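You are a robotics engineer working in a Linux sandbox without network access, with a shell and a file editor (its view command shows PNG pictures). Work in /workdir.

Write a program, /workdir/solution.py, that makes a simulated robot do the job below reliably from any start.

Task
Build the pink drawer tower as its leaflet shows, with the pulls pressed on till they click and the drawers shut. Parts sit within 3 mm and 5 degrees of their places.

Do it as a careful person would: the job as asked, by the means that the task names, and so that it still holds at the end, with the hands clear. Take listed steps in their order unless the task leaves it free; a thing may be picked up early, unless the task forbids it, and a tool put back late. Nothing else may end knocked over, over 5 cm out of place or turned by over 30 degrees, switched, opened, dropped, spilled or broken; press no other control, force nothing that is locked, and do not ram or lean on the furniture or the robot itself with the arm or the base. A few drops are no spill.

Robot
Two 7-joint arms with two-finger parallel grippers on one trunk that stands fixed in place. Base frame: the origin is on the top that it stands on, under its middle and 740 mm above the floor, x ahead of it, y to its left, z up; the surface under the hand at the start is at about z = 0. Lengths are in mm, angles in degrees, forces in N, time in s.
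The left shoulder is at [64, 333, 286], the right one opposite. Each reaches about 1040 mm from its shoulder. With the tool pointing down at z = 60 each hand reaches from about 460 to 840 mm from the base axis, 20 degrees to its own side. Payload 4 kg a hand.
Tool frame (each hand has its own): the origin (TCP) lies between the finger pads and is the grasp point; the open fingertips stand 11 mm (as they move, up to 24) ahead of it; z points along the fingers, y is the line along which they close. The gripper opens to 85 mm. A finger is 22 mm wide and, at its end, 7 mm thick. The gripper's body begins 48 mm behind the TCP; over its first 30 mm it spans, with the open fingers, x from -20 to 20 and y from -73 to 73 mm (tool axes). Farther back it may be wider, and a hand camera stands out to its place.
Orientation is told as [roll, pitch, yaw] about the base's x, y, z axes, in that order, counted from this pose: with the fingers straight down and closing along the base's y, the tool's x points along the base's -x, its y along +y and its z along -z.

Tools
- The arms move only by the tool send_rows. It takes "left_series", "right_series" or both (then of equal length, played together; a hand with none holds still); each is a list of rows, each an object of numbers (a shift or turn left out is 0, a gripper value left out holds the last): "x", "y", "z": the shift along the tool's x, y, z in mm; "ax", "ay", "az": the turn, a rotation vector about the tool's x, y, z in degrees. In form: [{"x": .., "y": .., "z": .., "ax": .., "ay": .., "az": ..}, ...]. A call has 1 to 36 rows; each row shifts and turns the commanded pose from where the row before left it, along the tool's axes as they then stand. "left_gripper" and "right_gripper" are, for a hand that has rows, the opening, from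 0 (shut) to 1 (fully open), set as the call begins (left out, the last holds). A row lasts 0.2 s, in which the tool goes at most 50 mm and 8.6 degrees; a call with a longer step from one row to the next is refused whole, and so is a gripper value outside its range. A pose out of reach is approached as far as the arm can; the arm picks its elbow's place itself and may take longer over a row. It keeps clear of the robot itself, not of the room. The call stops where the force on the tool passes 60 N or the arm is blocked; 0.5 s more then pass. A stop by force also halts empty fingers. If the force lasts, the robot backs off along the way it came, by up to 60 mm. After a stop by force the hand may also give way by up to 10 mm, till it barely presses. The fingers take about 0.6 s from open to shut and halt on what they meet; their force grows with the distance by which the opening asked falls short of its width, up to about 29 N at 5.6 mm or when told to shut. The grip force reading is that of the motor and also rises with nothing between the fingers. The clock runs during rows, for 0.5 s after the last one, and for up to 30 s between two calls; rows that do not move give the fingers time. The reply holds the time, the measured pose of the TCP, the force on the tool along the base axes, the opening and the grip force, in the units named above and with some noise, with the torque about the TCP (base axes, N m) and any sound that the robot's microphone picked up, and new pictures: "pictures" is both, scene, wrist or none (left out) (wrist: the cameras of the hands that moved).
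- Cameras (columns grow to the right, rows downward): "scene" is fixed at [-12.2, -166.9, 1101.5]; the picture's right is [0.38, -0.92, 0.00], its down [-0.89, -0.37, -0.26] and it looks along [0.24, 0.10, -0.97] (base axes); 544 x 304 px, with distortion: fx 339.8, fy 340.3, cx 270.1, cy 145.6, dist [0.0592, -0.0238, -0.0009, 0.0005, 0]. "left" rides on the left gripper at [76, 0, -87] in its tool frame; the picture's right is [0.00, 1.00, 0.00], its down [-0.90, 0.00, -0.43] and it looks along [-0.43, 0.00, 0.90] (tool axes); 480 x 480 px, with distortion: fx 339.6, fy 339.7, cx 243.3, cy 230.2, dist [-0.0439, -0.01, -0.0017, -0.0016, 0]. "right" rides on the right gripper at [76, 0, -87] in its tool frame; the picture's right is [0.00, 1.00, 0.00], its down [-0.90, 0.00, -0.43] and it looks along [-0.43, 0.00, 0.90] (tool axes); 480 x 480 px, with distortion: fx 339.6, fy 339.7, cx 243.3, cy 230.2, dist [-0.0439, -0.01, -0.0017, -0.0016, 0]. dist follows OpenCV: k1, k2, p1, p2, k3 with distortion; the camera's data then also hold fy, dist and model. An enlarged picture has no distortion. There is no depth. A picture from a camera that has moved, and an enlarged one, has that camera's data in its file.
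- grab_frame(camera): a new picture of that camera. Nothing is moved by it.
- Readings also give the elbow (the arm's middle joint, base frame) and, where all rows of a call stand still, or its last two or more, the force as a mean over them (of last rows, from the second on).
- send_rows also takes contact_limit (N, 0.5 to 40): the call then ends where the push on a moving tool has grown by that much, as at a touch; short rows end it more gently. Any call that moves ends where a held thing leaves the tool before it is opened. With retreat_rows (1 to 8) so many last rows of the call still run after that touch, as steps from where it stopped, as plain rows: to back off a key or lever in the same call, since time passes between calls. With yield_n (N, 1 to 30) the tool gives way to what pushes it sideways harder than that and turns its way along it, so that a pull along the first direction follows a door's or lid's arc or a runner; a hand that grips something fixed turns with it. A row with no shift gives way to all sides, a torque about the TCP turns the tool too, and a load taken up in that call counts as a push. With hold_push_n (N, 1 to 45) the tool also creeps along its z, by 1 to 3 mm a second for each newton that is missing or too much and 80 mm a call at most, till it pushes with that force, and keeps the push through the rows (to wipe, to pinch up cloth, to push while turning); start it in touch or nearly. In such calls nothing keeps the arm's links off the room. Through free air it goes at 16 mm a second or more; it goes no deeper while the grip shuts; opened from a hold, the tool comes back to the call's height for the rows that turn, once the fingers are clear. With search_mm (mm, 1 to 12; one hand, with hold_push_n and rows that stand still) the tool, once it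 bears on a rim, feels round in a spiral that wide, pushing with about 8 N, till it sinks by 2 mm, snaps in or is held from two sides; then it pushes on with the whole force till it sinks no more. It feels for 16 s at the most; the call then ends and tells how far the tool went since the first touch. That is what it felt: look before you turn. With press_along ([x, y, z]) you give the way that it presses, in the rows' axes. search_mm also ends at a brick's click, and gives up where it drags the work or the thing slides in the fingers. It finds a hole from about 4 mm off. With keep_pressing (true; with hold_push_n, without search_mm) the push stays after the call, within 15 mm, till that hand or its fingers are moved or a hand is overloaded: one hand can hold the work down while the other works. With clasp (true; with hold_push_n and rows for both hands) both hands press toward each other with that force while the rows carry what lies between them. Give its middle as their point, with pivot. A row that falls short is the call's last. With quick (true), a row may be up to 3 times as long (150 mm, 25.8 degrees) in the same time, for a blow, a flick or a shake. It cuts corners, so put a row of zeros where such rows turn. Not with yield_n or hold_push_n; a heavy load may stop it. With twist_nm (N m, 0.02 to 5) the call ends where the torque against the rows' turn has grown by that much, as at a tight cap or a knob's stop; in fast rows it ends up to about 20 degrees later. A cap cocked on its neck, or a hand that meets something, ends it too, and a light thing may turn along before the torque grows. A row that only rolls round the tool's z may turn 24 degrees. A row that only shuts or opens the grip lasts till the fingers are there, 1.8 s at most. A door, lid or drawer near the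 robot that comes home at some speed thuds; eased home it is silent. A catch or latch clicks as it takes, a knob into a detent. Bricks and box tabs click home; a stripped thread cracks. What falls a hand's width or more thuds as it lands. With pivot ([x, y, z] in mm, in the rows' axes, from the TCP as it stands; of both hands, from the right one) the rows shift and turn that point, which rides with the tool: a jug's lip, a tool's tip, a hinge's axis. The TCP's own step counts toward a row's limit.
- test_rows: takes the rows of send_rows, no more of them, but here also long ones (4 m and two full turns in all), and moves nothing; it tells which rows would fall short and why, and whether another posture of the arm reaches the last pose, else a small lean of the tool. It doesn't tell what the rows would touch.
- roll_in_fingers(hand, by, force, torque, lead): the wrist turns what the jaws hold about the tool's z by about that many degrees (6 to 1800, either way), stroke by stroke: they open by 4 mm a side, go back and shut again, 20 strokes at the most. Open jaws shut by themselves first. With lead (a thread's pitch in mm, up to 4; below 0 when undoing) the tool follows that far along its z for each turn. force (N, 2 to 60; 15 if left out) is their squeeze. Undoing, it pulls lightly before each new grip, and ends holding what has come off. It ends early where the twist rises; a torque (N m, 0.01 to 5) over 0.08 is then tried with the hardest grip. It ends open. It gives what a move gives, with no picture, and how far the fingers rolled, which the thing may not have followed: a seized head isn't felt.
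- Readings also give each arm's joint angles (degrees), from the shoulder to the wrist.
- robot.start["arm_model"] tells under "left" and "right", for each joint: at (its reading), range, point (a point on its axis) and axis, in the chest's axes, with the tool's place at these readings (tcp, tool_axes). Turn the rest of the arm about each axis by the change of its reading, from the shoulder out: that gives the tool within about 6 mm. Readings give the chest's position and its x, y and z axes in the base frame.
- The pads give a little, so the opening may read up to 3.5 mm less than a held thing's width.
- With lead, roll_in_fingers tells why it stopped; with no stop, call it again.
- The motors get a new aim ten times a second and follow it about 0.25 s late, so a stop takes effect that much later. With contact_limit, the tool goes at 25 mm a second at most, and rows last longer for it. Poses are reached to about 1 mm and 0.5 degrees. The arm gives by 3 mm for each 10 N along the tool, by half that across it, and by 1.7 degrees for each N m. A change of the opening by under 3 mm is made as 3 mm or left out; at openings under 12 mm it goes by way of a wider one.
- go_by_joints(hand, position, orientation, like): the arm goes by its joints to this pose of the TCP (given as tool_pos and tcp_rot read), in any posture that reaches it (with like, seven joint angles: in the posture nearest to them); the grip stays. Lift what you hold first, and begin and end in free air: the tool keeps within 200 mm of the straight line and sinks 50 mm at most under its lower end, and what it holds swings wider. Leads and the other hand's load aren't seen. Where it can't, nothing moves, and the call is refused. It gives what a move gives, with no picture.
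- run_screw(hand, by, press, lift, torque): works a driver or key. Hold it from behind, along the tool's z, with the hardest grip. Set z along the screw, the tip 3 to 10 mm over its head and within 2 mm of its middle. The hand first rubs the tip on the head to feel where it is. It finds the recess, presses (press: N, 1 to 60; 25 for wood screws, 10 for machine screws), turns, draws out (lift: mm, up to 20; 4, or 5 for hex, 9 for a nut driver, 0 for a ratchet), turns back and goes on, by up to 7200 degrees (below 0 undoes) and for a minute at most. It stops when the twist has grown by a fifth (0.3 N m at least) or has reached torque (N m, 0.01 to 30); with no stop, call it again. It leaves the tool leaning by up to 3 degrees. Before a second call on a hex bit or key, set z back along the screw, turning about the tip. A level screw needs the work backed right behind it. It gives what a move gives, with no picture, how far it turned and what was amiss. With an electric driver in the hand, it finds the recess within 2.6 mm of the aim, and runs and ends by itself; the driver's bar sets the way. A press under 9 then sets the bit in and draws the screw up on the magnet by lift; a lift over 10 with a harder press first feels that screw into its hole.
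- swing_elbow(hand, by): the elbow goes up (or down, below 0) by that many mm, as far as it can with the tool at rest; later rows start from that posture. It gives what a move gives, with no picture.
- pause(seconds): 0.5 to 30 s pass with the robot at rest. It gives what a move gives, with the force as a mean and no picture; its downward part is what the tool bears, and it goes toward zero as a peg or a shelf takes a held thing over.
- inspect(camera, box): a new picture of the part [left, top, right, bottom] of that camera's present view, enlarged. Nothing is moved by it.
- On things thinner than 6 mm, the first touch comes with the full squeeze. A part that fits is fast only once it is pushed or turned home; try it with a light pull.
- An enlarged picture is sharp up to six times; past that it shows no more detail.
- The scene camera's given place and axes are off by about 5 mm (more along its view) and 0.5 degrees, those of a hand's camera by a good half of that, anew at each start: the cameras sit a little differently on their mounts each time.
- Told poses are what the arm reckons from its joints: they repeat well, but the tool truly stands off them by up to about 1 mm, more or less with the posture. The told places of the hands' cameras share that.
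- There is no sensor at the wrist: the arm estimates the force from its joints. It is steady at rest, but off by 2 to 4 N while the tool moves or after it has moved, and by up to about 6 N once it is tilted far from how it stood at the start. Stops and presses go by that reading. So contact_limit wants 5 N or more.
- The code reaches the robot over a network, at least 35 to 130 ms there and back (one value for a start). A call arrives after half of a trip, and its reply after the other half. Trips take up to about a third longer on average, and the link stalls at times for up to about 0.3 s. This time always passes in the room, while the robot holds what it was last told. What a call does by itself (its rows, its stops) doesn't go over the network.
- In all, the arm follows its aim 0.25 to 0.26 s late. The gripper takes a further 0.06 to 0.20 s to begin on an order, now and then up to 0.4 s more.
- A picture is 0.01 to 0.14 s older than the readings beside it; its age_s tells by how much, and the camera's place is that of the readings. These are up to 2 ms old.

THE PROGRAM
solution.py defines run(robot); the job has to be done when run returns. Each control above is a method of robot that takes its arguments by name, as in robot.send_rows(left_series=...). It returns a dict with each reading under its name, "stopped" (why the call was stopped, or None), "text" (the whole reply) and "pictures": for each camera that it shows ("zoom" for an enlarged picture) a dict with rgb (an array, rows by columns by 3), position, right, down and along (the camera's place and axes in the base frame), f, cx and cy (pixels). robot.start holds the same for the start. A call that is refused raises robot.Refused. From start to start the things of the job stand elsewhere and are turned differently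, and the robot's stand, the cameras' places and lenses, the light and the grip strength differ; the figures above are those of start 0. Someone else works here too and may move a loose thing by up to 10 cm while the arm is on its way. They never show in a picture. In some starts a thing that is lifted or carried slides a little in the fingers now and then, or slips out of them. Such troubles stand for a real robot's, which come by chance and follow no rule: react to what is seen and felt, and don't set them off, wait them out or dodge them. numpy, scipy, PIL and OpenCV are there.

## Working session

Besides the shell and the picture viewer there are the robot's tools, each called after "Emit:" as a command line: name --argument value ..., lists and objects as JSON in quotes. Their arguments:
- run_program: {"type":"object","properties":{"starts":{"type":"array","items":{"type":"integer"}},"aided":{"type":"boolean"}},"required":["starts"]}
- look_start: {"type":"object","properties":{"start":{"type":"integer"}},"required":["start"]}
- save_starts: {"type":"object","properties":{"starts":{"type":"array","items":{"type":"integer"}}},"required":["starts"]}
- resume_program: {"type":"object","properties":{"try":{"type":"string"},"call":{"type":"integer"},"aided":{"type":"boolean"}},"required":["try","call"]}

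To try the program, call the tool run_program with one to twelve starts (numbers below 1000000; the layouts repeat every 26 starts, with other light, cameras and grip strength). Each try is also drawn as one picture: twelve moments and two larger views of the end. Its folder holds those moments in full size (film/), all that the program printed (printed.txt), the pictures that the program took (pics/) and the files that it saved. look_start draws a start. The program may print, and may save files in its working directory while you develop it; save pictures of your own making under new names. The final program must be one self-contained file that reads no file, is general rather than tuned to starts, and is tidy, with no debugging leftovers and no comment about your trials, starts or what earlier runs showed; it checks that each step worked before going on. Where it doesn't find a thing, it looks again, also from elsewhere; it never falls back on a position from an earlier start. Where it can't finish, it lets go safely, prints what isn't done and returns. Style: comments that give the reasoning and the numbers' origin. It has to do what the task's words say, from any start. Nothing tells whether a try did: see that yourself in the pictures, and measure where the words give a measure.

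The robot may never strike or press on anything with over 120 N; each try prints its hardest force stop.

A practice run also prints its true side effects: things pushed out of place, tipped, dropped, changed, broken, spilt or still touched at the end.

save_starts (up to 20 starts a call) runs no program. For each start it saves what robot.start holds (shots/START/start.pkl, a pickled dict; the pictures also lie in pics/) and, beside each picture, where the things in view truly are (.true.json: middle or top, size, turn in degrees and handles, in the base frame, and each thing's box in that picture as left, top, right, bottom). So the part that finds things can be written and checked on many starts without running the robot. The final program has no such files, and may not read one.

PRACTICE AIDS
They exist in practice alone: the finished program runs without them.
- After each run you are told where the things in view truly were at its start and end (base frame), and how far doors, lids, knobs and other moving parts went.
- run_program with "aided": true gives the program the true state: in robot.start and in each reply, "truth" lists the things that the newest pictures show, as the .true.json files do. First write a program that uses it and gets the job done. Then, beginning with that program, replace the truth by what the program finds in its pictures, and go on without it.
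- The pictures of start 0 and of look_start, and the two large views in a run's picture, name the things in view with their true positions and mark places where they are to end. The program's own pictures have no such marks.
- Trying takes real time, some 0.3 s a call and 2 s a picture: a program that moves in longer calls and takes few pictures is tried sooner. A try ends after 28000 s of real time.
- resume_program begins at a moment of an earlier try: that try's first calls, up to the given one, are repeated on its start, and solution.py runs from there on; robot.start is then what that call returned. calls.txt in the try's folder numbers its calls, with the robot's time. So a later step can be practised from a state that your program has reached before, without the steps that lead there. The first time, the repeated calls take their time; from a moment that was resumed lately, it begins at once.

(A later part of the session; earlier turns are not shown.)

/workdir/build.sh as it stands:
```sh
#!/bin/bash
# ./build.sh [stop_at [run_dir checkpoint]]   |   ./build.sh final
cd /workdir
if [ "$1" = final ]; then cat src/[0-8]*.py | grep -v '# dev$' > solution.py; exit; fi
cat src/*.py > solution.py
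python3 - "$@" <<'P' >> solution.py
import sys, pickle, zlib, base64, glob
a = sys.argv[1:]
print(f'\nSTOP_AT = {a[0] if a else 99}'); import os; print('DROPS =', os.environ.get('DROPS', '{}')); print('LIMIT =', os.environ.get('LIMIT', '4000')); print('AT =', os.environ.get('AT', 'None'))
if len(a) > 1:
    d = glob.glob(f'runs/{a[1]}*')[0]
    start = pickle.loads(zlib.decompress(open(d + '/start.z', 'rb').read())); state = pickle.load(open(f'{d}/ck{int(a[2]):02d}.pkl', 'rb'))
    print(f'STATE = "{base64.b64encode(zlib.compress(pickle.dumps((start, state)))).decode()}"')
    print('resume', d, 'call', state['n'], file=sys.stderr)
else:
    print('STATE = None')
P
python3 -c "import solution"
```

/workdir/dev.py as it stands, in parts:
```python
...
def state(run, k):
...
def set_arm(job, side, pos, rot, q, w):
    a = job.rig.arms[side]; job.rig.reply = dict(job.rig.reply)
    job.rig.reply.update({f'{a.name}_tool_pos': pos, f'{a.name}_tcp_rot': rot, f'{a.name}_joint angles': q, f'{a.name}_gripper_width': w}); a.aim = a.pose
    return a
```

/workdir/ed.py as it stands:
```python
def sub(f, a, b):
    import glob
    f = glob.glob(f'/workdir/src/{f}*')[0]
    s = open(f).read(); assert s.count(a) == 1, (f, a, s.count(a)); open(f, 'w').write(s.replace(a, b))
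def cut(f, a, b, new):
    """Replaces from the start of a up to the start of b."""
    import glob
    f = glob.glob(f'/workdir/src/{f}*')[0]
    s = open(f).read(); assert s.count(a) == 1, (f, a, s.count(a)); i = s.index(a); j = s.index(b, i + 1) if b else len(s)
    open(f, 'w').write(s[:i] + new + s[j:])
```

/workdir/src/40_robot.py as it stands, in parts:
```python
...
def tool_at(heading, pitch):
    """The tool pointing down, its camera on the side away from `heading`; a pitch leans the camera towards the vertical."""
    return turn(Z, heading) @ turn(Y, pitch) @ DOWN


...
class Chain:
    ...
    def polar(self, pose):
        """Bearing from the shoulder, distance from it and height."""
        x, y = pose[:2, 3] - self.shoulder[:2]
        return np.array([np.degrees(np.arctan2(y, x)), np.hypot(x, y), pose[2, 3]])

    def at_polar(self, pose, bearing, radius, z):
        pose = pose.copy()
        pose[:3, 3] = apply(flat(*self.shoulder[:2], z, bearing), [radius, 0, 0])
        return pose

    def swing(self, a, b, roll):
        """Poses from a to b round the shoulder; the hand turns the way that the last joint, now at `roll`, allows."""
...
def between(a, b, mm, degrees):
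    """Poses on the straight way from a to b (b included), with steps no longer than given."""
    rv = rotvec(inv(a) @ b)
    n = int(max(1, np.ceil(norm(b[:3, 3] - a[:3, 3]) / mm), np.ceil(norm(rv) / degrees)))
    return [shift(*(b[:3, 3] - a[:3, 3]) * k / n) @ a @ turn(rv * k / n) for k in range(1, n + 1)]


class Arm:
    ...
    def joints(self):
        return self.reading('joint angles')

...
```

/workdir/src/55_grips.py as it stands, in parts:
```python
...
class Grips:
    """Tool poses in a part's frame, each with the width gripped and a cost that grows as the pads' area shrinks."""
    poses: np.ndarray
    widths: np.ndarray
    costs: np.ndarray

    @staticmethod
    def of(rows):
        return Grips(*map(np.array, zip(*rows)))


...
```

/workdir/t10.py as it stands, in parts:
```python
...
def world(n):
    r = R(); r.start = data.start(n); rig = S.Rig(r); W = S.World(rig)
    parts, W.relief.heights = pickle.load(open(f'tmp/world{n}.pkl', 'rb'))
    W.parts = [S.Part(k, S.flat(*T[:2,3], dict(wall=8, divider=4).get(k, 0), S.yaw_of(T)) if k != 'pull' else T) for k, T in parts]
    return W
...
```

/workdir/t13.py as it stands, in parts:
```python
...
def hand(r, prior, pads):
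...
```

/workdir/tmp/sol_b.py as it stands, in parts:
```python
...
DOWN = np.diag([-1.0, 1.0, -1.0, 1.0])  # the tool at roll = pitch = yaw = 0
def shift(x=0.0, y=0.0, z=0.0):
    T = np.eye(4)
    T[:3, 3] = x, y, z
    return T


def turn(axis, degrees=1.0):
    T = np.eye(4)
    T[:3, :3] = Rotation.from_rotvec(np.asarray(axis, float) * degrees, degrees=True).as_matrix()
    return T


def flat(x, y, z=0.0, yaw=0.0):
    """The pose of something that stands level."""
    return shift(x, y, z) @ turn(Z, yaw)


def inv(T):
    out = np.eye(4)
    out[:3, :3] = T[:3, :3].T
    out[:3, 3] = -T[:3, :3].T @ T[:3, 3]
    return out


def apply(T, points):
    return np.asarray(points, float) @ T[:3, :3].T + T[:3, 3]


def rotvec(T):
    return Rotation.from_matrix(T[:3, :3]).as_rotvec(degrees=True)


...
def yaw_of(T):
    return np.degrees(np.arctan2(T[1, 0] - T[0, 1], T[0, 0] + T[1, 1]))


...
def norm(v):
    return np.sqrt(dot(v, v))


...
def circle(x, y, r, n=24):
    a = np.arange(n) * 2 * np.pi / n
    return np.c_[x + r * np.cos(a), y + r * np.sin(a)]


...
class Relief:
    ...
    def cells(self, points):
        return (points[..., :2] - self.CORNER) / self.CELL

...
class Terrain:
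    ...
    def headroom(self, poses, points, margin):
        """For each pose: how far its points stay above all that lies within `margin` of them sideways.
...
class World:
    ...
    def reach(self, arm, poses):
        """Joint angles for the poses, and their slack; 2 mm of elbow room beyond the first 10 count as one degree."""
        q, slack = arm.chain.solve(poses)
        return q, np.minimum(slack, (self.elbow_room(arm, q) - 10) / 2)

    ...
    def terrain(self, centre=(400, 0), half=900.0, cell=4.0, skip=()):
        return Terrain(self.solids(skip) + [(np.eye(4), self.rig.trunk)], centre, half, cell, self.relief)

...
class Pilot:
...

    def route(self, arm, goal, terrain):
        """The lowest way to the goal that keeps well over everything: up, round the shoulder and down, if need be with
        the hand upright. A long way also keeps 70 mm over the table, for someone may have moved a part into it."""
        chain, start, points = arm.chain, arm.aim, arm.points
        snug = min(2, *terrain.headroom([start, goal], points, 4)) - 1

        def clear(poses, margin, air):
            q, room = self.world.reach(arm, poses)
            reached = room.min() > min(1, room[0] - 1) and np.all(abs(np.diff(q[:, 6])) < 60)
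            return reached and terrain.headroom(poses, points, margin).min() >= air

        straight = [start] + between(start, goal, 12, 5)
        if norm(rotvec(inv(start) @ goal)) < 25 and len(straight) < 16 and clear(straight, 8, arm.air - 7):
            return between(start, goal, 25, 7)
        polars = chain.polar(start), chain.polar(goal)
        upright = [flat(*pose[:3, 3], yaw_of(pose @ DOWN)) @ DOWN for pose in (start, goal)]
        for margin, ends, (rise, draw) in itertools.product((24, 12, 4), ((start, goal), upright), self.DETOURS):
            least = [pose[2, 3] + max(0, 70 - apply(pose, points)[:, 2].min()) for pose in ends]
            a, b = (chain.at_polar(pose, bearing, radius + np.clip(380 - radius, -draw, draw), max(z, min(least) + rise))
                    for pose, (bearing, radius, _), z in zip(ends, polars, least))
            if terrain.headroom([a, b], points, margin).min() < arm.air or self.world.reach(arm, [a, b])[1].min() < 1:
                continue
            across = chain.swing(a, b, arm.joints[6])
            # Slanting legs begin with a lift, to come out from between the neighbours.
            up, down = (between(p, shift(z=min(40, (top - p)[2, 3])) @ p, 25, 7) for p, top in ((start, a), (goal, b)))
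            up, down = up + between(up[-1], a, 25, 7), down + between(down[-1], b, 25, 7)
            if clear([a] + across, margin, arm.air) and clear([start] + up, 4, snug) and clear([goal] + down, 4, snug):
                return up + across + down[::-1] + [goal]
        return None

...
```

```bash
cd /workdir && grep -n "PLAN\|SETBACK" runs/036_start183/log.txt | sed -n 14,34p | cut -c1-200; ls runs/036_start183 | head -30; ./lg -c 036_start183 | tail -75 | head -50 | cut -c1-220
```

```text
701:[ 966  1022] PLAN wall [237. 220.  32.] right width 12 cost 0.18 leans 0 0 
741:[1002  1074] PLAN wall [244. 260.  32.] right width 12 cost 0.02 leans 0 0 
779:[1033  1113] PLAN drawer [ 236. -295.   15.] left width 2.8 cost 0.2 leans 0 0 
822:[1077  1171] PLAN pull [ 623. -361.    7.] right width 26.0 cost 3.96 leans 8 23 
830:[1086  1185] SETBACK no way for the right arm
831:[1097  1185] PLAN pull [ 623. -361.    6.] right width 26.0 cost 5.41 leans 8 23 
836:[1102  1194] SETBACK no way for the right arm
837:[1115  1194] PLAN pull [ 623. -361.    6.] right width 26.0 cost 6.91 leans 8 23 
842:[1123  1205] SETBACK no way for the right arm
843:[1134  1205] PLAN pull [ 623. -361.    6.] right width 26.0 cost 8.4 leans 8 23 
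848:[1143  1215] SETBACK no way for the right arm
849:[1161  1215] PLAN pull [ 623. -361.    6.] right width 26.0 cost 9.91 leans 8 23 
871:[1199  1267] SETBACK no way for the right arm
875:[1203  1267] SETBACK no way for the right arm
879:[1212  1267] SETBACK no way for the right arm
880:[1253  1267] SETBACK there is no room to lay the pull down
881:[1282  1267] SETBACK there is no room to lay the pull down
882:[1310  1267] SETBACK there is no room to lay the pull down
883:[1331  1267] SETBACK there is no room to lay the pull down
884:[1357  1267] SETBACK there is no room to lay the pull down
885:[1382  1267] SETBACK there is no room to lay the pull down
calls.txt
ck01.pkl
ck02.pkl
ck03.pkl
ck04.pkl
ck05.pkl
ck06.pkl
ck07.pkl
ck08.pkl
ck09.pkl
ck10.pkl
ck11.pkl
ck12.pkl
ck13.pkl
ck14.pkl
ck15.pkl
ck16.pkl
f001_see_base0.jpg
f001_see_base1.jpg
f002_see_pull0.jpg
f002_see_pull1.jpg
f003_see_pull0.jpg
f003_see_pull1.jpg
f004_see_pull0.jpg
f004_see_pull1.jpg
f005_any_pull0.jpg
f005_any_pull1.jpg
f006_see_wall0.jpg
f007_hand_wall0.jpg
f008_tower0.jpg
[1084 1185] merits [31, -3, -3, -5, -6, -3, -2, -12] moved [-0.4 -0.2 -0.2 -0. -0.3 -0.5]
[1086 1185] SETBACK no way for the right arm
[1097 1185] PLAN pull [ 623. -361. 6.] right width 26.0 cost 5.41 leans 8 23 
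[1097 1185] lookout [-90. -50. 70.] 2.0
[1099 1194] . send_ r 1 [545.8, -416.1, 103.6] [-0.2, -7.7, 158.2] lag [0.2 0.2 0.7] F [0.8, -1.0, -1.2] w 21.6 q [-17, 43, -11, 84, 6, 61, -16] 
[1101 1194] fit f117 see_pull match 0.52 seen 117 doubt [0.1 0.31 0.52 0.2 0.2 0.87]
[1101 1194] merits [32, -4, -4, -6, -3, 1, -3, -9] moved [ 0.1 0.1 -0.1 0. -0. -0. ]
[1102 1194] SETBACK no way for the right arm
[1115 1194] PLAN pull [ 623. -361. 6.] right width 26.0 cost 6.91 leans 8 23 
[1115 1194] lookout [-90. -50. 70.] 2.0
[1118 1205] . send_ r 1 [545.5, -416.8, 102.9] [0.2, -8.3, 158.2] lag [ 0.1 -0.7 -0. ] F [1.2, -0.7, -1.2] w 21.6 q [-17, 43, -10, 84, 6, 62, -16] 
[1122 1205] fit f118 see_pull match 0.49 seen 117 doubt [0.1 0.31 0.52 0.2 0.2 0.89]
[1122 1205] merits [28, -3, 0, -3, -3, -1, -2, -11] moved [-0.3 -0.2 0.1 0. -0.1 -0.1]
[1123 1205] SETBACK no way for the right arm
[1134 1205] PLAN pull [ 623. -361. 6.] right width 26.0 cost 8.4 leans 8 23 
[1134 1205] lookout [-90. -50. 70.] 2.0
[1136 1215] . send_ r 1 [545.7, -415.8, 102.8] [-0.2, -7.7, 157.7] lag [ 0.3 0.5 -0.1] F [0.8, -1.3, -1.1] w 21.6 q [-18, 43, -12, 84, 7, 61, -17] 
[1141 1215] fit f119 see_pull match 0.51 seen 117 doubt [0.1 0.31 0.52 0.2 0.2 0.9 ]
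[1141 1215] merits [30, -5, -1, -4, -2, -3, -1, -7] moved [ 0.1 -0. 0. -0. 0.1 0.1]
[1143 1215] SETBACK no way for the right arm
[1161 1215] PLAN pull [ 623. -361. 6.] right width 26.0 cost 9.91 leans 8 23 
[1161 1215] lookout [-90. -50. 70.] 2.0
[1164 1228] . send_ r 1 [545.4, -416.7, 102.8] [0.3, -7.8, 158.2] lag [-0.2 -0.4 -0.1] F [0.4, -0.8, -0.7] w 21.6 q [-18, 43, -12, 84, 7, 61, -17] 
[1168 1228] fit f120 see_pull match 0.48 seen 117 doubt [0.1 0.32 0.53 0.2 0.2 0.91]
[1168 1228] merits [27, -2, -3, -6, -4, 1, 1, -10] moved [-0.2 0.4 -0.2 -0. -0. -0.1]
[1170 1234] . send_ r 13 [621.1, -360.9, 91.9] [0.2, -19.9, 100.2] lag [-0.4 0. -0.8] F [0.6, 0.5, -1.1] w 21.6 q [-15, 52, -4, 70, -16, 67, -60] 
[1173 1239] . send_ r 24 [437.4, -374.1, 96.0] [-2.9, 13.6, -147.2] lag [-1.1 0.2 -0.4] F [1.4, 0.5, -1.5] w 21.6 q [-43, 30, -36, 123, 13, 24, 34] 
[1174 1242] . go_by r 0 [438.8, -374.4, 96.3] [-2.8, 13.6, -147.4] lag [ 0.3 -0.1 -0.1] F [-0.9, -0.6, -2.3] w 21.6 q [-17, 25, 0, 124, -28, 27, 74] 
[1175 1245] . send_ r 10 [586.3, -393.7, 77.5] [-0.2, 14.0, -140.0] lag [-0.2 -0.1 -0.1] F [0.8, -1.5, -1.8] w 21.6 q [-12, 40, 3, 98, -23, 37, 72] 
[1184 1245] fit f121 see_pull match 0.68 seen 202 doubt [0.16 0.26 0.38 1.64 1.4 0.91]
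[1184 1245] merits [86, -7, 6, -6, 12, 0, 9, -11] moved [ 0.4 0.4 -0.5 1.5 0.5 0.4]
[1187 1255] . send_ r 26 [566.9, -361.7, 165.9] [-0.1, -8.0, 158.7] lag [-0.2 -0.3 -0.5] F [-0.9, 0.0, -2.3] w 21.6 q [7, 40, 22, 77, -16, 73, -4] 
[1188 1256] . go_by r 0 [566.9, -361.7, 166.2] [-0.1, -7.9, 158.8] lag [-0.2 -0.3 -0.2] F [-1.0, -0.7, -2.9] w 21.6 q [-5, 39, 0, 77, -3, 71, -15] 
[1188 1258] . send_ r 5 [635.9, -365.5, 127.6] [-0.1, -8.0, 158.8] lag [ 0.3 0.1 -0.6] F [0.0, 0.8, -0.3] w 21.6 q [-4, 51, 1, 61, -3, 76, -15] 
[1189 1259] . send_ r 2 {'right_gripper': 0.42} [635.7, -365.5, 128.5] [-0.1, -8.0, 158.8] lag [0.1 0.1 0.3] F [0.1, 0.3, -0.5] w 36.4 q [-4, 51, 1, 61, -3, 76, -15] 
[1190 1263] . send_ r 3 {'contact_limit': 8.0} [635.7, -365.4, 33.4] [-0.1, -8.0, 158.8] lag [0.1 0.2 0.2] F [0.9, -1.3, 0.0] w 36.4 q [-4, 58, 1, 66, -4, 64, -14] 
[1191 1265] . send_ r 4 {'right_gripper': 0.0} [635.7, -365.4, 33.5] [-0.1, -8.0, 158.8] lag [0.1 0.2 0.3] F [0.9, -1.3, 0.0] w 26.0 q [-4, 58, 1, 66, -4, 64, -14] 
[1191 1266] . send_ r 4 [636.3, -365.6, 49.2] [-0.1, -8.0, 158.8] lag [ 0.7 0. -0. ] F [1.3, -0.3, -3.1] w 26.0 q [-4, 56, 1, 65, -4, 66, -14] 
[1192 1267] . send_ r 1 [635.8, -365.9, 62.2] [-0.1, -8.0, 158.8] lag [ 0.2 -0.3 -0.3] F [1.4, 0.1, -1.7] w 26.0 q [-4, 55, 1, 65, -3, 68, -15] 
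[1193 1267] lookout [-26. -33. 34.] 0.7
[1194 1267] lookout [-105. -70. 74.] 0.77
[1196 1267] lookout [-62. -14. 74.] 0.78
[1199 1267] SETBACK no way for the right arm
[1200 1267] lookout [-26. -33. 34.] 0.7
[1200 1267] lookout [-105. -70. 74.] 0.77
[1202 1267] lookout [-62. -14. 74.] 0.78
[1203 1267] SETBACK no way for the right arm
[1204 1267] lookout [-26. -33. 34.] 0.7
[1205 1267] lookout [-105. -70. 74.] 0.77
[1207 1267] lookout [-62. -14. 74.] 0.78
```

View /workdir/runs/036_start183/film.png

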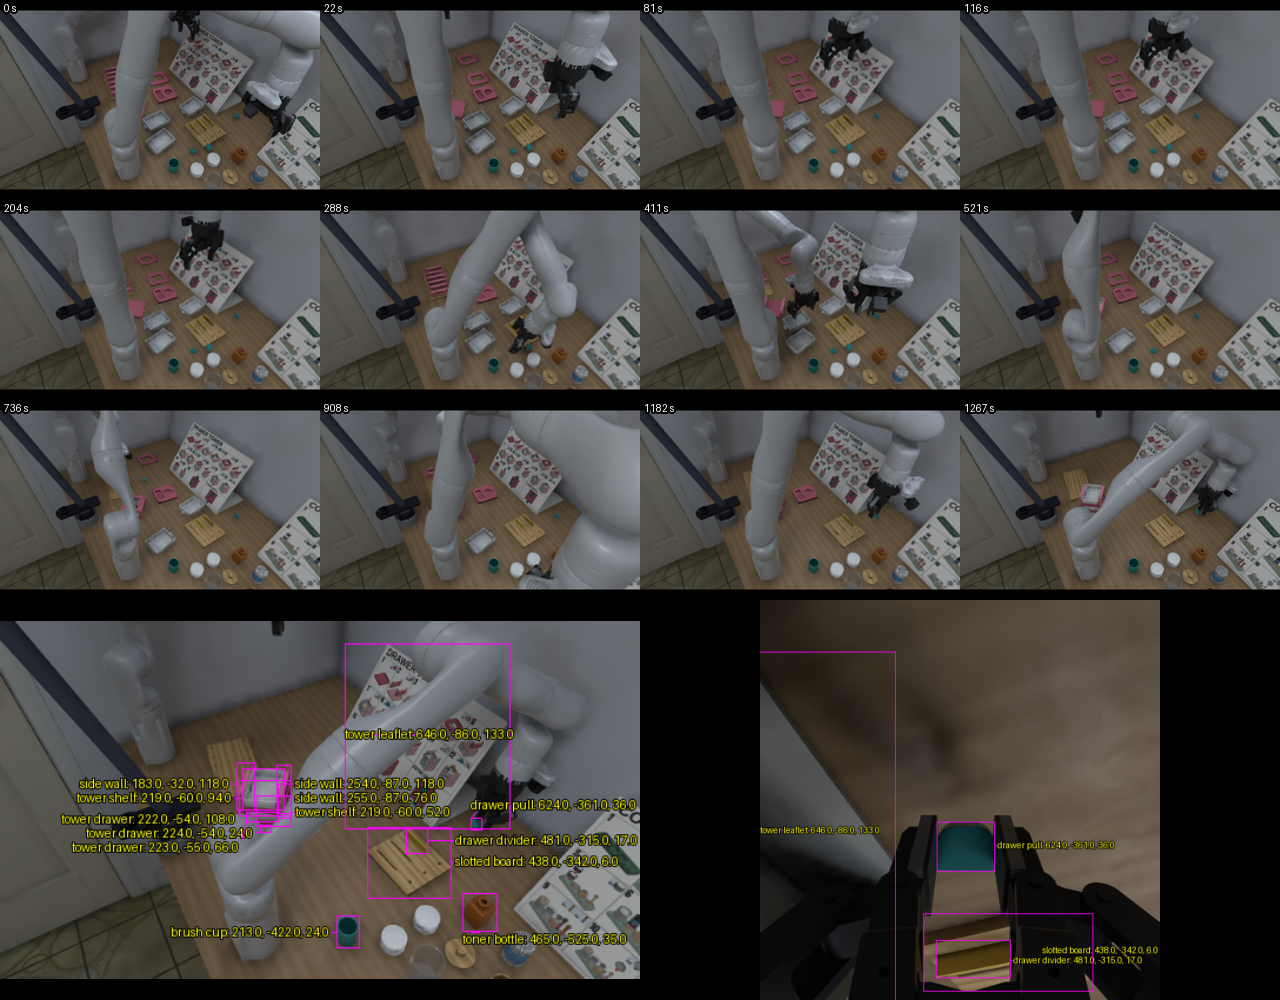

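```bash
cd /workdir && cat dev.py && cat src/50_world.py && cat t47.py
```

```text
import json, glob, cv2, numpy as np, os
import solution as S
def load(path, mount=np.eye(4)):
    d = json.load(open(path[:-4] + '.json')); d['rgb'] = cv2.imread(path)[:, :, ::-1].copy()
    return S.Picture(d, mount)
def overlay(pic, members, pose, others=(), k=2, img=None):
    im = cv2.resize(pic.rgb[:, :, ::-1], None, fx=k, fy=k, interpolation=cv2.INTER_CUBIC) if img is None else img
    o = S.Outline(members, pose, pic, others)
    if len(o.uv):
        off, tr, _ = S.pull_of_edges(o, 1.0)
        for uv, t in zip(o.uv, tr):
            cv2.circle(im, tuple(np.round(((uv + .5) * k - .5)*8).astype(int)), 8, (0, 255, 0) if t > 0.35 else (255, 80, 0), -1, cv2.LINE_AA, 3)
    return im
def one(kind): return [(S.SHAPES[kind], np.eye(4))]
def state(run, k):
    import pickle, zlib
    d = glob.glob(f'runs/{run}*')[0]; st = pickle.load(open(f'{d}/ck{k:02d}.pkl', 'rb'))
    class R: pass
    r = R(); r.start = pickle.loads(zlib.decompress(open(d + '/start.z', 'rb').read())); r.Refused = KeyError
    job = S.Job(r); w = job.world
    w.parts = [S.Part(*p) for p in st['parts']]; w.tower = [w.parts[i] for i in st['tower']]; w.relief.heights = st['heights']
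    for a, (m, aim, _) in zip(job.rig.arms, st['arms']): a.mount, a.aim, a.told_camera = m, aim, r.start['told'][a.name]
    S.restore_seats(job, st)
    return job
def shot(job, run, name, side=1, opening=20):
    arm = job.rig.arms[side]; p = load(glob.glob(f'runs/{run}*/pics/{name}*.png')[0], arm.mount)
    p.blinds = [(p.told @ S.inv(arm.told_camera), S.finger_boxes(opening))]; return p
np.set_printoptions(suppress=True, linewidth=200, precision=2)
class Rec: pass
def fits(run, names=None):
    """The Fit inputs that a run logged."""
    import pickle
    d = glob.glob(f'runs/{run}*')[0]
    metas = [(f[:-5] + '.png', json.load(open(f))) for f in sorted(glob.glob(d + '/pics/*.json')) if 'true' not in f]
    key = np.array([m['position'] + m['along'] + [m['f']] for _, m in metas])
    out, fh = [], open(d + '/fits.pkl', 'rb')
    while True:
        try: n, name, members, prior, pics, spread, others, axes, spans, pose = pickle.load(fh)
        except EOFError: break
        if names and not name.startswith(names): continue
        r = Rec(); r.n, r.name, r.kinds, r.prior, r.spread, r.others, r.axes, r.spans, r.pose, r.run = n, name, members, prior, spread, others, axes, spans, pose, run
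        r.pics = []
        for told, f, mount, blinds, arm in pics:
            k = np.argmin(np.minimum(*(abs(key - np.r_[told[:3, 3], told[:3, 2], s * f[0]]) @ [1, 1, 1, 100, 100, 100, 1] for s in (1, 2))))
            r.pics.append((metas[k][0], mount, blinds)); r.arm = arm
        out.append(r)
    return out
def pictures(r):
    out = []
    for f, mount, blinds in r.pics:
        p = load(f, mount); p.blinds = []
        for pose, boxes in blinds:
            if len(boxes) == 13 and hasattr(S, 'finger_blinds'): boxes = S.finger_blinds(2 * boxes[6, 0, 1])
            p.blinds.append((pose, boxes))
        out.append(p)
    return out
def members(r): return [(S.SHAPES[k], T) for k, T in r.kinds]
def draw(fit, k=1.5):
    ims = []
    for o, targets, w in fit.pairs:
        im = cv2.resize(o.picture.rgb[:, :, ::-1], None, fx=k, fy=k, interpolation=cv2.INTER_CUBIC)
        for uv, t in zip(o.uv, w / o.firmness):
            cv2.circle(im, tuple(np.round(((uv + .5) * k - .5) * 8).astype(int)), 7, (0, 255, 0) if t > 0.3 else (255, 80, 0), -1, cv2.LINE_AA, 3)
        ims.append(im)
    return ims
def set_arm(job, side, pos, rot, q, w):
    a = job.rig.arms[side]; job.rig.reply = dict(job.rig.reply)
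    job.rig.reply.update({f'{a.name}_tool_pos': pos, f'{a.name}_tcp_rot': rot, f'{a.name}_joint angles': q, f'{a.name}_gripper_width': w}); a.aim = a.pose
    return a


# ------------------------------------------------------------------ what stands where
# The hands come and go from above, so a map of heights tells all that they may meet.


class Relief:
    """How high things that are no parts may stand on each spot: the leaflets, the other kit, the room's walls.
    Wherever a picture saw the table or a part, its line of sight is free; what no line has passed counts as taken."""

    CORNER, CELLS, CELL, UNSEEN = np.array([-200.0, -1100.0]), (240, 440), 5.0, 2000.0
    LEVELS = (300, 245, 200, 165, 135, 110, 90, 72, 56, 42, 30, 20, 11, 0)

    def __init__(self, rig):
        self.heights = np.full(self.CELLS[::-1], self.UNSEEN, np.float32)
        self.measured = self.distances = None
        # The robot hides the table on its own side, where nothing else stands.
        y = [arm.chain.shoulder[1] for arm in rig.arms]
        self.clear(np.array([[x, side] for x in (-200, 120) for side in (min(y) - 100, max(y) + 100)]), 0)

    def cells(self, points):
        return (points[..., :2] - self.CORNER) / self.CELL

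    def clear(self, outline, height):
        limit = np.full_like(self.heights, self.UNSEEN)
        fill(limit, self.cells(outline), height)
        self.heights = np.minimum(self.heights, limit)

    def carve(self, picture, parts, doubt=1):
        """`doubt` is by how many pixels the camera's place may be off."""
        def solid(colour):
            return cv2.morphologyEx(np.uint8(picture.colour(colour) > 0.5), cv2.MORPH_CLOSE, disc(1))

        def covers(part, margin):
            mask, box = np.zeros(picture.rgb.shape[:2], np.uint8), part.shape.bounds + np.outer([-1, 1], [margin, margin, 0])
            local = apply(inv(picture.pose) @ part.pose, corners(box))
            if local[:, 2].min() > 10:
                fill(mask, picture.pixel(local), 1)
            return mask

        # The height at which each pixel's line of sight ends.
        ends = np.where(cv2.morphologyEx(solid('table'), cv2.MORPH_OPEN, disc(3)), 0, self.UNSEEN).astype(np.float32)
        for part in parts:
            layers = [(cv2.dilate(solid(part.shape.colour), disc(4)) & covers(part, 4), part.top - 2)]
            if part.kind in ('wall', 'divider'):  # their wooden racks are 12 mm high at most
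                layers.append((cv2.dilate(solid('board'), disc(2)) & covers(part, 70 if part.kind == 'divider' else 25), 10))
            for mask, height in layers:
                ends = np.where(mask, np.minimum(ends, height), ends).astype(np.float32)
        ends = cv2.dilate(ends, disc(doubt))
        for level in self.LEVELS:
            uv, weight = picture.ground(level, self.CORNER, self.CELLS, self.CELL)
            free = (weight > 0.005) & (cv2.remap(ends, uv, None, cv2.INTER_NEAREST) <= level)
            self.heights[free] = np.minimum(self.heights[free], level)
        # What is less than 100 mm wide is no wall of the room, and nothing on the table is taller than a leaflet.
        wide = cv2.morphologyEx(np.uint8(self.heights == self.UNSEEN), cv2.MORPH_OPEN, disc(50 / self.CELL))
        self.heights = np.where(wide, self.heights, np.minimum(self.heights, self.LEVELS[0]))

    def from_walls(self, points):
        """How far points are from the room's walls, the leaflets and what has not been seen."""
        if self.measured is not self.heights:
            self.measured, seen = self.heights, np.uint8(self.heights < self.UNSEEN)
            self.distances = self.CELL * cv2.distanceTransform(seen, cv2.DIST_L2, cv2.DIST_MASK_PRECISE)
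        return sample(self.distances, self.cells(points))

    def covers(self, picture):
        """The pixels whose lines of sight may end on something that is no part."""
        uv = np.stack(np.meshgrid(*(np.arange(2, n, 4) for n in picture.size)), -1)
        hit = np.any([sample(self.heights, self.cells(picture.on_level(uv, z))) > z + 10 for z in (0, 40, 90, 150)], axis=0)
        return cv2.resize(np.uint8(hit), tuple(picture.size), interpolation=cv2.INTER_NEAREST)

    def near_table(self, point):
        """Whether any table has been seen within 60 mm of the point."""
        col, row = np.int32(self.cells(point))
        return self.heights[row - 12:row + 13, col - 12:col + 13].min() == 0

    def clear_under(self, part, margin=4.0, height=0.0):
        box = part.shape.bounds + np.outer([-1, 1], [margin] * 3)
        self.clear(apply(part.pose, corners(box)), height)

    @contextlib.contextmanager
    def shaved(self, parts, cells):
        """The map errs on the safe side. For a while, so many cells are taken off all that it shows near these parts."""
        heights, near = self.heights, np.zeros(self.heights.shape, np.uint8)
        for part in parts if cells else ():
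            fill(near, self.cells(circle(*part.middle[:2], part.shape.radius + 80)), 1)
            self.clear_under(part, 3 * cells, max(part.bottom, 0))
        self.heights = np.where(near, np.minimum(self.heights, cv2.erode(heights, disc(cells))), heights)
        try:
            yield
        finally:
            self.heights = heights


class Terrain:
    """The heights of everything in a square, and how far points stand above them."""

    def __init__(self, solids, centre, half, cell, relief=None):
        self.corner, self.cell, self.maps = np.asarray(centre[:2], float) - half, cell, {}
        self.heights = np.zeros((int(2 * half / cell),) * 2, np.float32)
        boxes = [box for pose, boxes in solids for box in apply(pose, corners(boxes))]
        for box in sorted(boxes, key=lambda b: b[:, 2].max()):
            fill(self.heights, (box[:, :2] - self.corner) / cell, box[:, 2].max())
        if relief:
            to_relief = np.c_[np.eye(2) * cell, self.corner - relief.CORNER] / relief.CELL
            rest = cv2.morphologyEx(relief.heights, cv2.MORPH_CLOSE, np.ones((2, 2)))
            rest = cv2.warpAffine(rest, to_relief, self.heights.shape, flags=cv2.INTER_NEAREST | cv2.WARP_INVERSE_MAP,
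                                  borderValue=relief.UNSEEN)
            self.heights = np.maximum(self.heights, rest)

    def headroom(self, poses, points, margin):
        """For each pose: how far its points stay above all that lies within `margin` of them sideways.
        Below zero, that much of each thing's rim doesn't count."""
        if margin not in self.maps:
            self.maps[margin] = (cv2.dilate if margin >= 0 else cv2.erode)(self.heights, disc(abs(margin) / self.cell))
        poses = np.float32(poses).reshape(-1, 4, 4)
        x, y, z = np.moveaxis(poses[:, :3, :3] @ np.float32(points.T) + poses[:, :3, 3:], 1, 0)
        col, row = (np.clip(np.int32((v - np.float32(c)) / np.float32(self.cell) + 0.5), 0, len(self.heights) - 1)
                    for v, c in zip((x, y), self.corner))
        return (z - self.maps[margin][row, col]).min(1)


class World:
    """The parts, loose or built in, and all else that the hands must keep off."""

    def __init__(self, rig):
        self.rig, self.relief = rig, Relief(rig)
        self.parts, self.tower = [], []

    @property
    def loose(self):
        held = [arm.held for arm in self.rig.arms]
        return [p for p in self.parts if p not in self.tower and p not in held and not p.lost]

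    def riders(self, part):
        """A part with all that is built into it."""
        return [part] + [rider for p in self.parts if p.seat and p.seat.host is part for rider in self.riders(p)]

    def built_in(self, part):
        """The same without a part that has yet to pass its check."""
        return [p for p in self.riders(part) if p in self.tower]

    def move(self, part, pose):
        motion = pose @ inv(part.pose)
        for rider in self.riders(part):
            rider.pose = tidy(motion @ rider.pose)

    def known(self, skip=()):
        return [p for p in self.loose + self.tower if p not in skip]

    def solids(self, skip=()):
        return [p.solid for p in self.known(skip)]

    def elbow_room(self, arm, q):
        """The air between the arm and the room's walls; it is 65 mm thick up to the elbow and 50 mm at the wrist."""
        return (self.relief.from_walls(arm.chain.spine(q)[:, 8:32]) - np.interp(np.arange(24), [9, 15], [65, 50])).min(1)

    def reach(self, arm, poses):
        """Joint angles for the poses, and their slack; 2 mm of elbow room beyond the first 10 count as one degree."""
        q, slack = arm.chain.solve(poses)
        return q, np.minimum(slack, (self.elbow_room(arm, q) - 10) / 2)

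    def free_spots(self, part):
        """Bare spots of the table on which to lay a part down: roomy, off the tower and within easy reach of both arms."""
        terrain = self.terrain(skip=[part])
        room = terrain.cell * cv2.distanceTransform(np.uint8(terrain.heights < 12), cv2.DIST_L2, 5) - part.shape.radius
        bare = terrain.cell * cv2.distanceTransform(np.uint8(terrain.heights == 0), cv2.DIST_L2, 5) > part.shape.radius
        rows, cols = np.nonzero(bare & (room > 12))
        spots = np.c_[cols, rows] * terrain.cell + terrain.corner
        stretch = [abs(norm(spots - arm.chain.shoulder[:2]) - 470) for arm in self.rig.arms]
        worth = np.minimum(room[rows, cols], 70) - np.maximum(np.max(stretch, 0) - 150, 0) / 8 - np.min(stretch, 0) / 20
        fit = (spots[:, 0] > 170) & (norm(spots - self.tower[0].pose[:2, 3]) > 120 + part.shape.radius)
        while fit.any():
            best = spots[fit][worth[fit].argmax()]
            yield best
            fit &= norm(spots - best) > 120

    def terrain(self, centre=(400, 0), half=900.0, cell=4.0, skip=()):
        return Terrain(self.solids(skip) + [(np.eye(4), self.rig.trunk)], centre, half, cell, self.relief)

    def floor(self, part):
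        """The height of what lies under a part's middle."""
        return float(self.terrain(part.middle, 3.0, 1.0, [part]).heights.max())
import sys, time, mont
from dev import *
S.log = S.log_fit = lambda *a: None
run = '033_start174'
job = state(run, 16); w = job.world
part = [p for p in w.loose if p.kind == 'pull'][0]
rest = S.lying('pull', S.turn(S.X, 180))
part.pose = np.array([[0.86, -0.51, 0, 112.33], [-0.51, -0.86, 0, 357.15], [0, 0, -1, 10.5], [0, 0, 0, 1]]); part.pose = S.settled(part)
job.watch.study = lambda *a: True
t = time.time()
for plan in job.ways(part, job.seats(15), []):
    if plan:
        tool = part.pose @ plan.grip
        print(plan.arm.name, plan.width, round(plan.cost, 2), S.lean_of(tool), tool[:3].T, plan.seat.goal[2], time.time() - t, flush=True)
    else: print(None, time.time() - t)
```

```bash
cd /workdir && cat > t50.py <<'E'
import sys, time, mont
from dev import *
S.log = S.log_fit = lambda *a: None
job = state('036_start183', 16); w = job.world
part = [p for p in w.loose if p.kind == 'pull'][0]
arm = set_arm(job, 1, [635.8, -365.9, 62.2], [-0.1, -8.0, 158.8], [-4, 55, 1, 65, -3, 68, -15], 26)
arm.held, arm.width = part, 26.0
arm.grasp = S.inv(S.shift(z=-28.7) @ arm.pose) @ part.pose
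t = w.terrain()
for m in (0, 2, 4, 8, 12, 24):
    print(m, [round(float(t.headroom(S.shift(z=z) @ arm.aim, arm.points, m)[0])) for z in (-28, 0, 20, 40, 70, 120, 180, 250)])
print([w.reach(arm, [S.shift(z=z) @ arm.aim])[1] for z in (-28, 0, 20, 40, 70, 120, 180, 250)])
h = w.relief.heights
im = cv2.applyColorMap(np.uint8(np.clip(h, 0, 320) * 255 / 320), cv2.COLORMAP_JET); im[h > 1000] = 40
k = 6
im = cv2.resize(im, None, fx=k, fy=k, interpolation=cv2.INTER_NEAREST)
P = S.apply(arm.aim, arm.points)
for p in P:
    c = (w.relief.cells(p) + .5) * k
    cv2.circle(im, tuple(np.int32(c)), 1, (255, 255, 255) if p[2] < 200 else (0, 0, 0), -1)
c = np.int32(w.relief.cells(arm.aim[:3, 3]) * k)
cv2.imwrite('tmp/a.png', im[c[1] - 350:c[1] + 350, c[0] - 450:c[0] + 250][::-1])
E
python3 t50.py
```

```text
0 [1, 29, 49, 69, 99, 149, 209, 279]
2 [1, 29, 49, 69, 99, 149, 209, 279]
4 [1, 29, 49, 69, 99, 149, 209, 279]
8 [-207, -179, -159, -139, -109, -59, 1, 71]
12 [-1922, -1894, -1874, -1854, -1824, -1774, -1714, -1644]
24 [-1951, -1923, -1903, -1883, -1853, -1803, -1743, -1673]
[array([9.1]), array([9.13]), array([9.18]), array([9.25]), array([9.41]), array([9.64]), array([9.78]), array([9.78])]
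```

View /workdir/tmp/a.png

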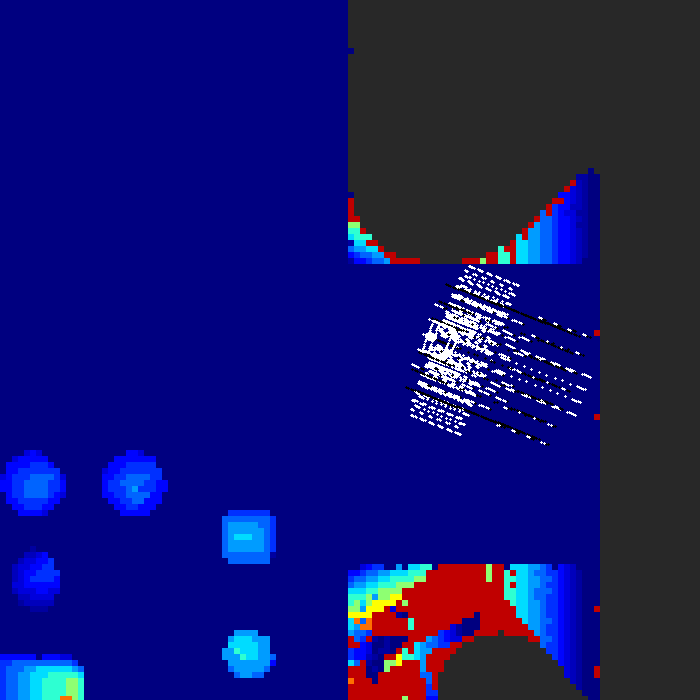

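```bash
cd /workdir && cat > e1.py <<'E'
from ed import *
cut('60', '    def route(self, arm, goal, terrain):', '    @staticmethod\n    def gap', '''    def clear(self, arm, terrain, poses, margin, air):
        """Whether the arm can go through the poses and keep so much air over all that is within `margin` of the hand."""
        q, room = self.world.reach(arm, poses)
        reached = room.min() > min(1, room[0] - 1) and np.all(abs(np.diff(q[:, 6])) < 60)
        return reached and terrain.headroom(poses, arm.points, margin).min() >= air

    def arch(self, arm, start, goal, terrain):
        """The lowest way between two poses that keeps well over everything: up, round the shoulder and down, if need be with
        the hand upright. A long way also keeps 70 mm over the table, for someone may have moved a part into it."""
        chain, points, clear = arm.chain, arm.points, functools.partial(self.clear, arm, terrain)
        snug = min(2, *terrain.headroom([start, goal], points, 4)) - 1
        straight = [start] + between(start, goal, 12, 5)
        if norm(rotvec(inv(start) @ goal)) < 25 and len(straight) < 16 and clear(straight, 8, arm.air - 7):
            return between(start, goal, 25, 7)
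        polars = chain.polar(start), chain.polar(goal)
        upright = [flat(*pose[:3, 3], yaw_of(pose @ DOWN)) @ DOWN for pose in (start, goal)]
        for margin, ends, (rise, draw) in itertools.product((24, 12, 4), ((start, goal), upright), self.DETOURS):
            least = [pose[2, 3] + max(0, 70 - apply(pose, points)[:, 2].min()) for pose in ends]
            a, b = (chain.at_polar(pose, bearing, radius + np.clip(380 - radius, -draw, draw), max(z, min(least) + rise))
                    for pose, (bearing, radius, _), z in zip(ends, polars, least))
            if terrain.headroom([a, b], points, margin).min() < arm.air or self.world.reach(arm, [a, b])[1].min() < 1:
                continue
            across = chain.swing(a, b, arm.joints[6])
            # Slanting legs begin with a lift, to come out from between the neighbours.
            up, down = (between(p, shift(z=min(40, (top - p)[2, 3])) @ p, 25, 7) for p, top in ((start, a), (goal, b)))
            up, down = up + between(up[-1], a, 25, 7), down + between(down[-1], b, 25, 7)
            if clear([a] + across, margin, arm.air) and clear([start] + up, 4, snug) and clear([goal] + down, 4, snug):
                return up + across + down[::-1] + [goal]
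        return None

    def sidestep(self, arm, pose, terrain):
        """The shortest level way from a pose in a nook to one with room all round; just the pose if there is none."""
        for margin, length, bearing in itertools.product((24, 12), (0, 30, 60, 100), range(0, 360, 30)):
            way = [pose] + between(pose, shift(*apply(turn(Z, bearing), length * X)) @ pose, 15, 7)
            if terrain.headroom(way[-1], arm.points, margin)[0] >= arm.air and self.clear(arm, terrain, way, 0, 8):
                return way
        return [pose]

    def route(self, arm, goal, terrain):
        """The poses of a way to the goal, or None."""
        path = self.arch(arm, arm.aim, goal, terrain)
        if path:
            return path
        out, back = (self.sidestep(arm, pose, terrain) for pose in (arm.aim, goal))
        path = self.arch(arm, out[-1], back[-1], terrain)
        return path and out[1:] + path + back[-2::-1]

''')
E
PYTHONPATH=/workdir python3 e1.py && ./build.sh && cat >> t50.py <<'E'
p = job.pilot
for goal in (S.shift(300, -200, 220) @ S.tool_at(0, 0), S.shift(260, -20, 200) @ S.tool_at(50, 10), S.shift(400, 100, 120) @ S.tool_at(150, 10)):
    t0 = time.time(); a = p.arch(arm, arm.aim, goal, t); t1 = time.time(); r = p.route(arm, goal, t); print(a is None, r and np.array(r)[:, :3, 3][:8], t1 - t0, time.time() - t1)
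E
python3 t50.py; W=6000 ./sm 036_start179 16 16 | sed 's/ pull \([RL]\)/\n pull \1/g' | cut -c1-420
```

```text
0 [1, 29, 49, 69, 99, 149, 209, 279]
2 [1, 29, 49, 69, 99, 149, 209, 279]
4 [1, 29, 49, 69, 99, 149, 209, 279]
8 [-207, -179, -159, -139, -109, -59, 1, 71]
12 [-1922, -1894, -1874, -1854, -1824, -1774, -1714, -1644]
24 [-1951, -1923, -1903, -1883, -1853, -1803, -1743, -1673]
[array([9.1]), array([9.13]), array([9.18]), array([9.25]), array([9.41]), array([9.64]), array([9.78]), array([9.78])]
True [[ 622.81 -373.4    62.2 ]
 [ 609.82 -380.9    62.2 ]
 [ 596.83 -388.4    62.2 ]
 [ 583.84 -395.9    62.2 ]
 [ 583.84 -395.9    82.2 ]
 [ 583.84 -395.9   102.2 ]
 [ 559.34 -392.83  102.84]
 [ 534.83 -389.76  103.47]] 1.0462009906768799 1.4474856853485107
True [[ 622.81 -373.4    62.2 ]
 [ 609.82 -380.9    62.2 ]
 [ 596.83 -388.4    62.2 ]
 [ 583.84 -395.9    62.2 ]
 [ 583.84 -395.9    82.2 ]
 [ 583.84 -395.9   102.2 ]
 [ 569.14 -394.06  120.58]
 [ 554.43 -392.22  138.96]] 0.7634680271148682 0.9836130142211914
True [[ 622.81 -373.4    62.2 ]
 [ 609.82 -380.9    62.2 ]
 [ 596.83 -388.4    62.2 ]
 [ 583.84 -395.9    62.2 ]
 [ 583.84 -395.9    82.2 ]
 [ 583.84 -395.9   102.2 ]
 [ 565.46 -393.6   117.68]
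 [ 547.08 -391.29  133.16]] 0.4732801914215088 0.6602368354797363
16:
 pull L w26.0 c2.55 se.65 !stopped in row 15 (left hand): the held thing left the tool; the comma! "heard: thud" <the pull slipped out of the fingers> NOTE stray 0.66 0.0 [ 326. -100. 10. 102. -143. -7.] se.57 an.58 NOTE any 53 54 [ 0.03 -0.05 -1. 10.79] 0.0 to.59 TM[-2.2,0.9,-0.4,-0.1] ch.60 CK[1.4,0.1,0.2,0.5,-2.6,0.2] to.52 TM[-0.8,-6.6,0.2,-0.1] ch.57 ok
 pull L w21.0 c16.5 STOP se.53 !stopped in row 20 (left hand): the held thing left the tool; the comma! <the pull slipped out of the fingers> NOTE stray 0.55 0.0 [ 455. 132. 10. -37. -176. 1.] se.63 an.64 NOTE any 76 81 [ 0.1 -0. -1. 11.4] 0.0
 pull L w26.0 c11.53 STOP se.56 <the fingers missed the pull or have it askew> to.59 TM[1.9,5.0,0.9,0.1] ch.62 ok to.59 ch.61 CK[-3.4,0.1,0.1,0.0,1.7,-0.1] to.61 TM[1.0,2.7,1.6,0.2] ch.70 ok
 pull L w26.0 c11.94 STOP se.00(f143) se.00(f144) an.00(f145) NOTE any -50 0 [ -0.42 -0.4 -0.81 168.5 ] 0.0 <a pull is not where it was> NOTE stray 0.68 0.0 [481. 219. 5. 27. 177. 6.] se.67 an.67 NOTE any 94 94 [-0.02 -0.01 -1. 11.03] 0.0
 pull R w26.0 c13.67 STOP se.58 ha.64 v-1 se.63
 pull R w26.0 c11.48 STOP se.49 se.63 ha.61 v-0 se.61
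 pull L w26.0 c5.64 STOP se.25(f155) se.61 ha.72 SLID[-4,0,-1,0,-1,0] v-0 se.76
 pull R w26.0 c1.68 se.62 !stopped in row 8 (right hand): the held thing left the tool; the comma! "heard: thud" <the pull slipped out of the fingers> NOTE stray 0.69 0.0 [495. -39. 7. 20. 31. -56.] se.68 an.69 NOTE any 78 82 [-0.46 -0.01 0.89 12.52] 0.0
 pull R w21.0 c6.97 STOP se.51 ha.52 v-7 se.48 an.59 NOTE any 43 71 [ 0. 0. -1. 10.73] 0.0
 pull L w26.0 c13.74 STOP se.56 ha.69 v-1 se.62
 pull L w26.0 c13.36 STOP se.36(f169) se.64 ha.61 v-0 se.63
 pull L w26.0 c5.6 STOP se.49 ha.72 SLID[0,0,4,0,-1,0] v-1 se.77
 pull R w26.0 c1.71 se.78 ha.66 SLID[0,2,3,0,2,0] to.61 ho.60 v5 ha.76 "heard: snap" pressed [ 0.2 1. -10.4] snap to.63 ho.68 ch.67 ok
```

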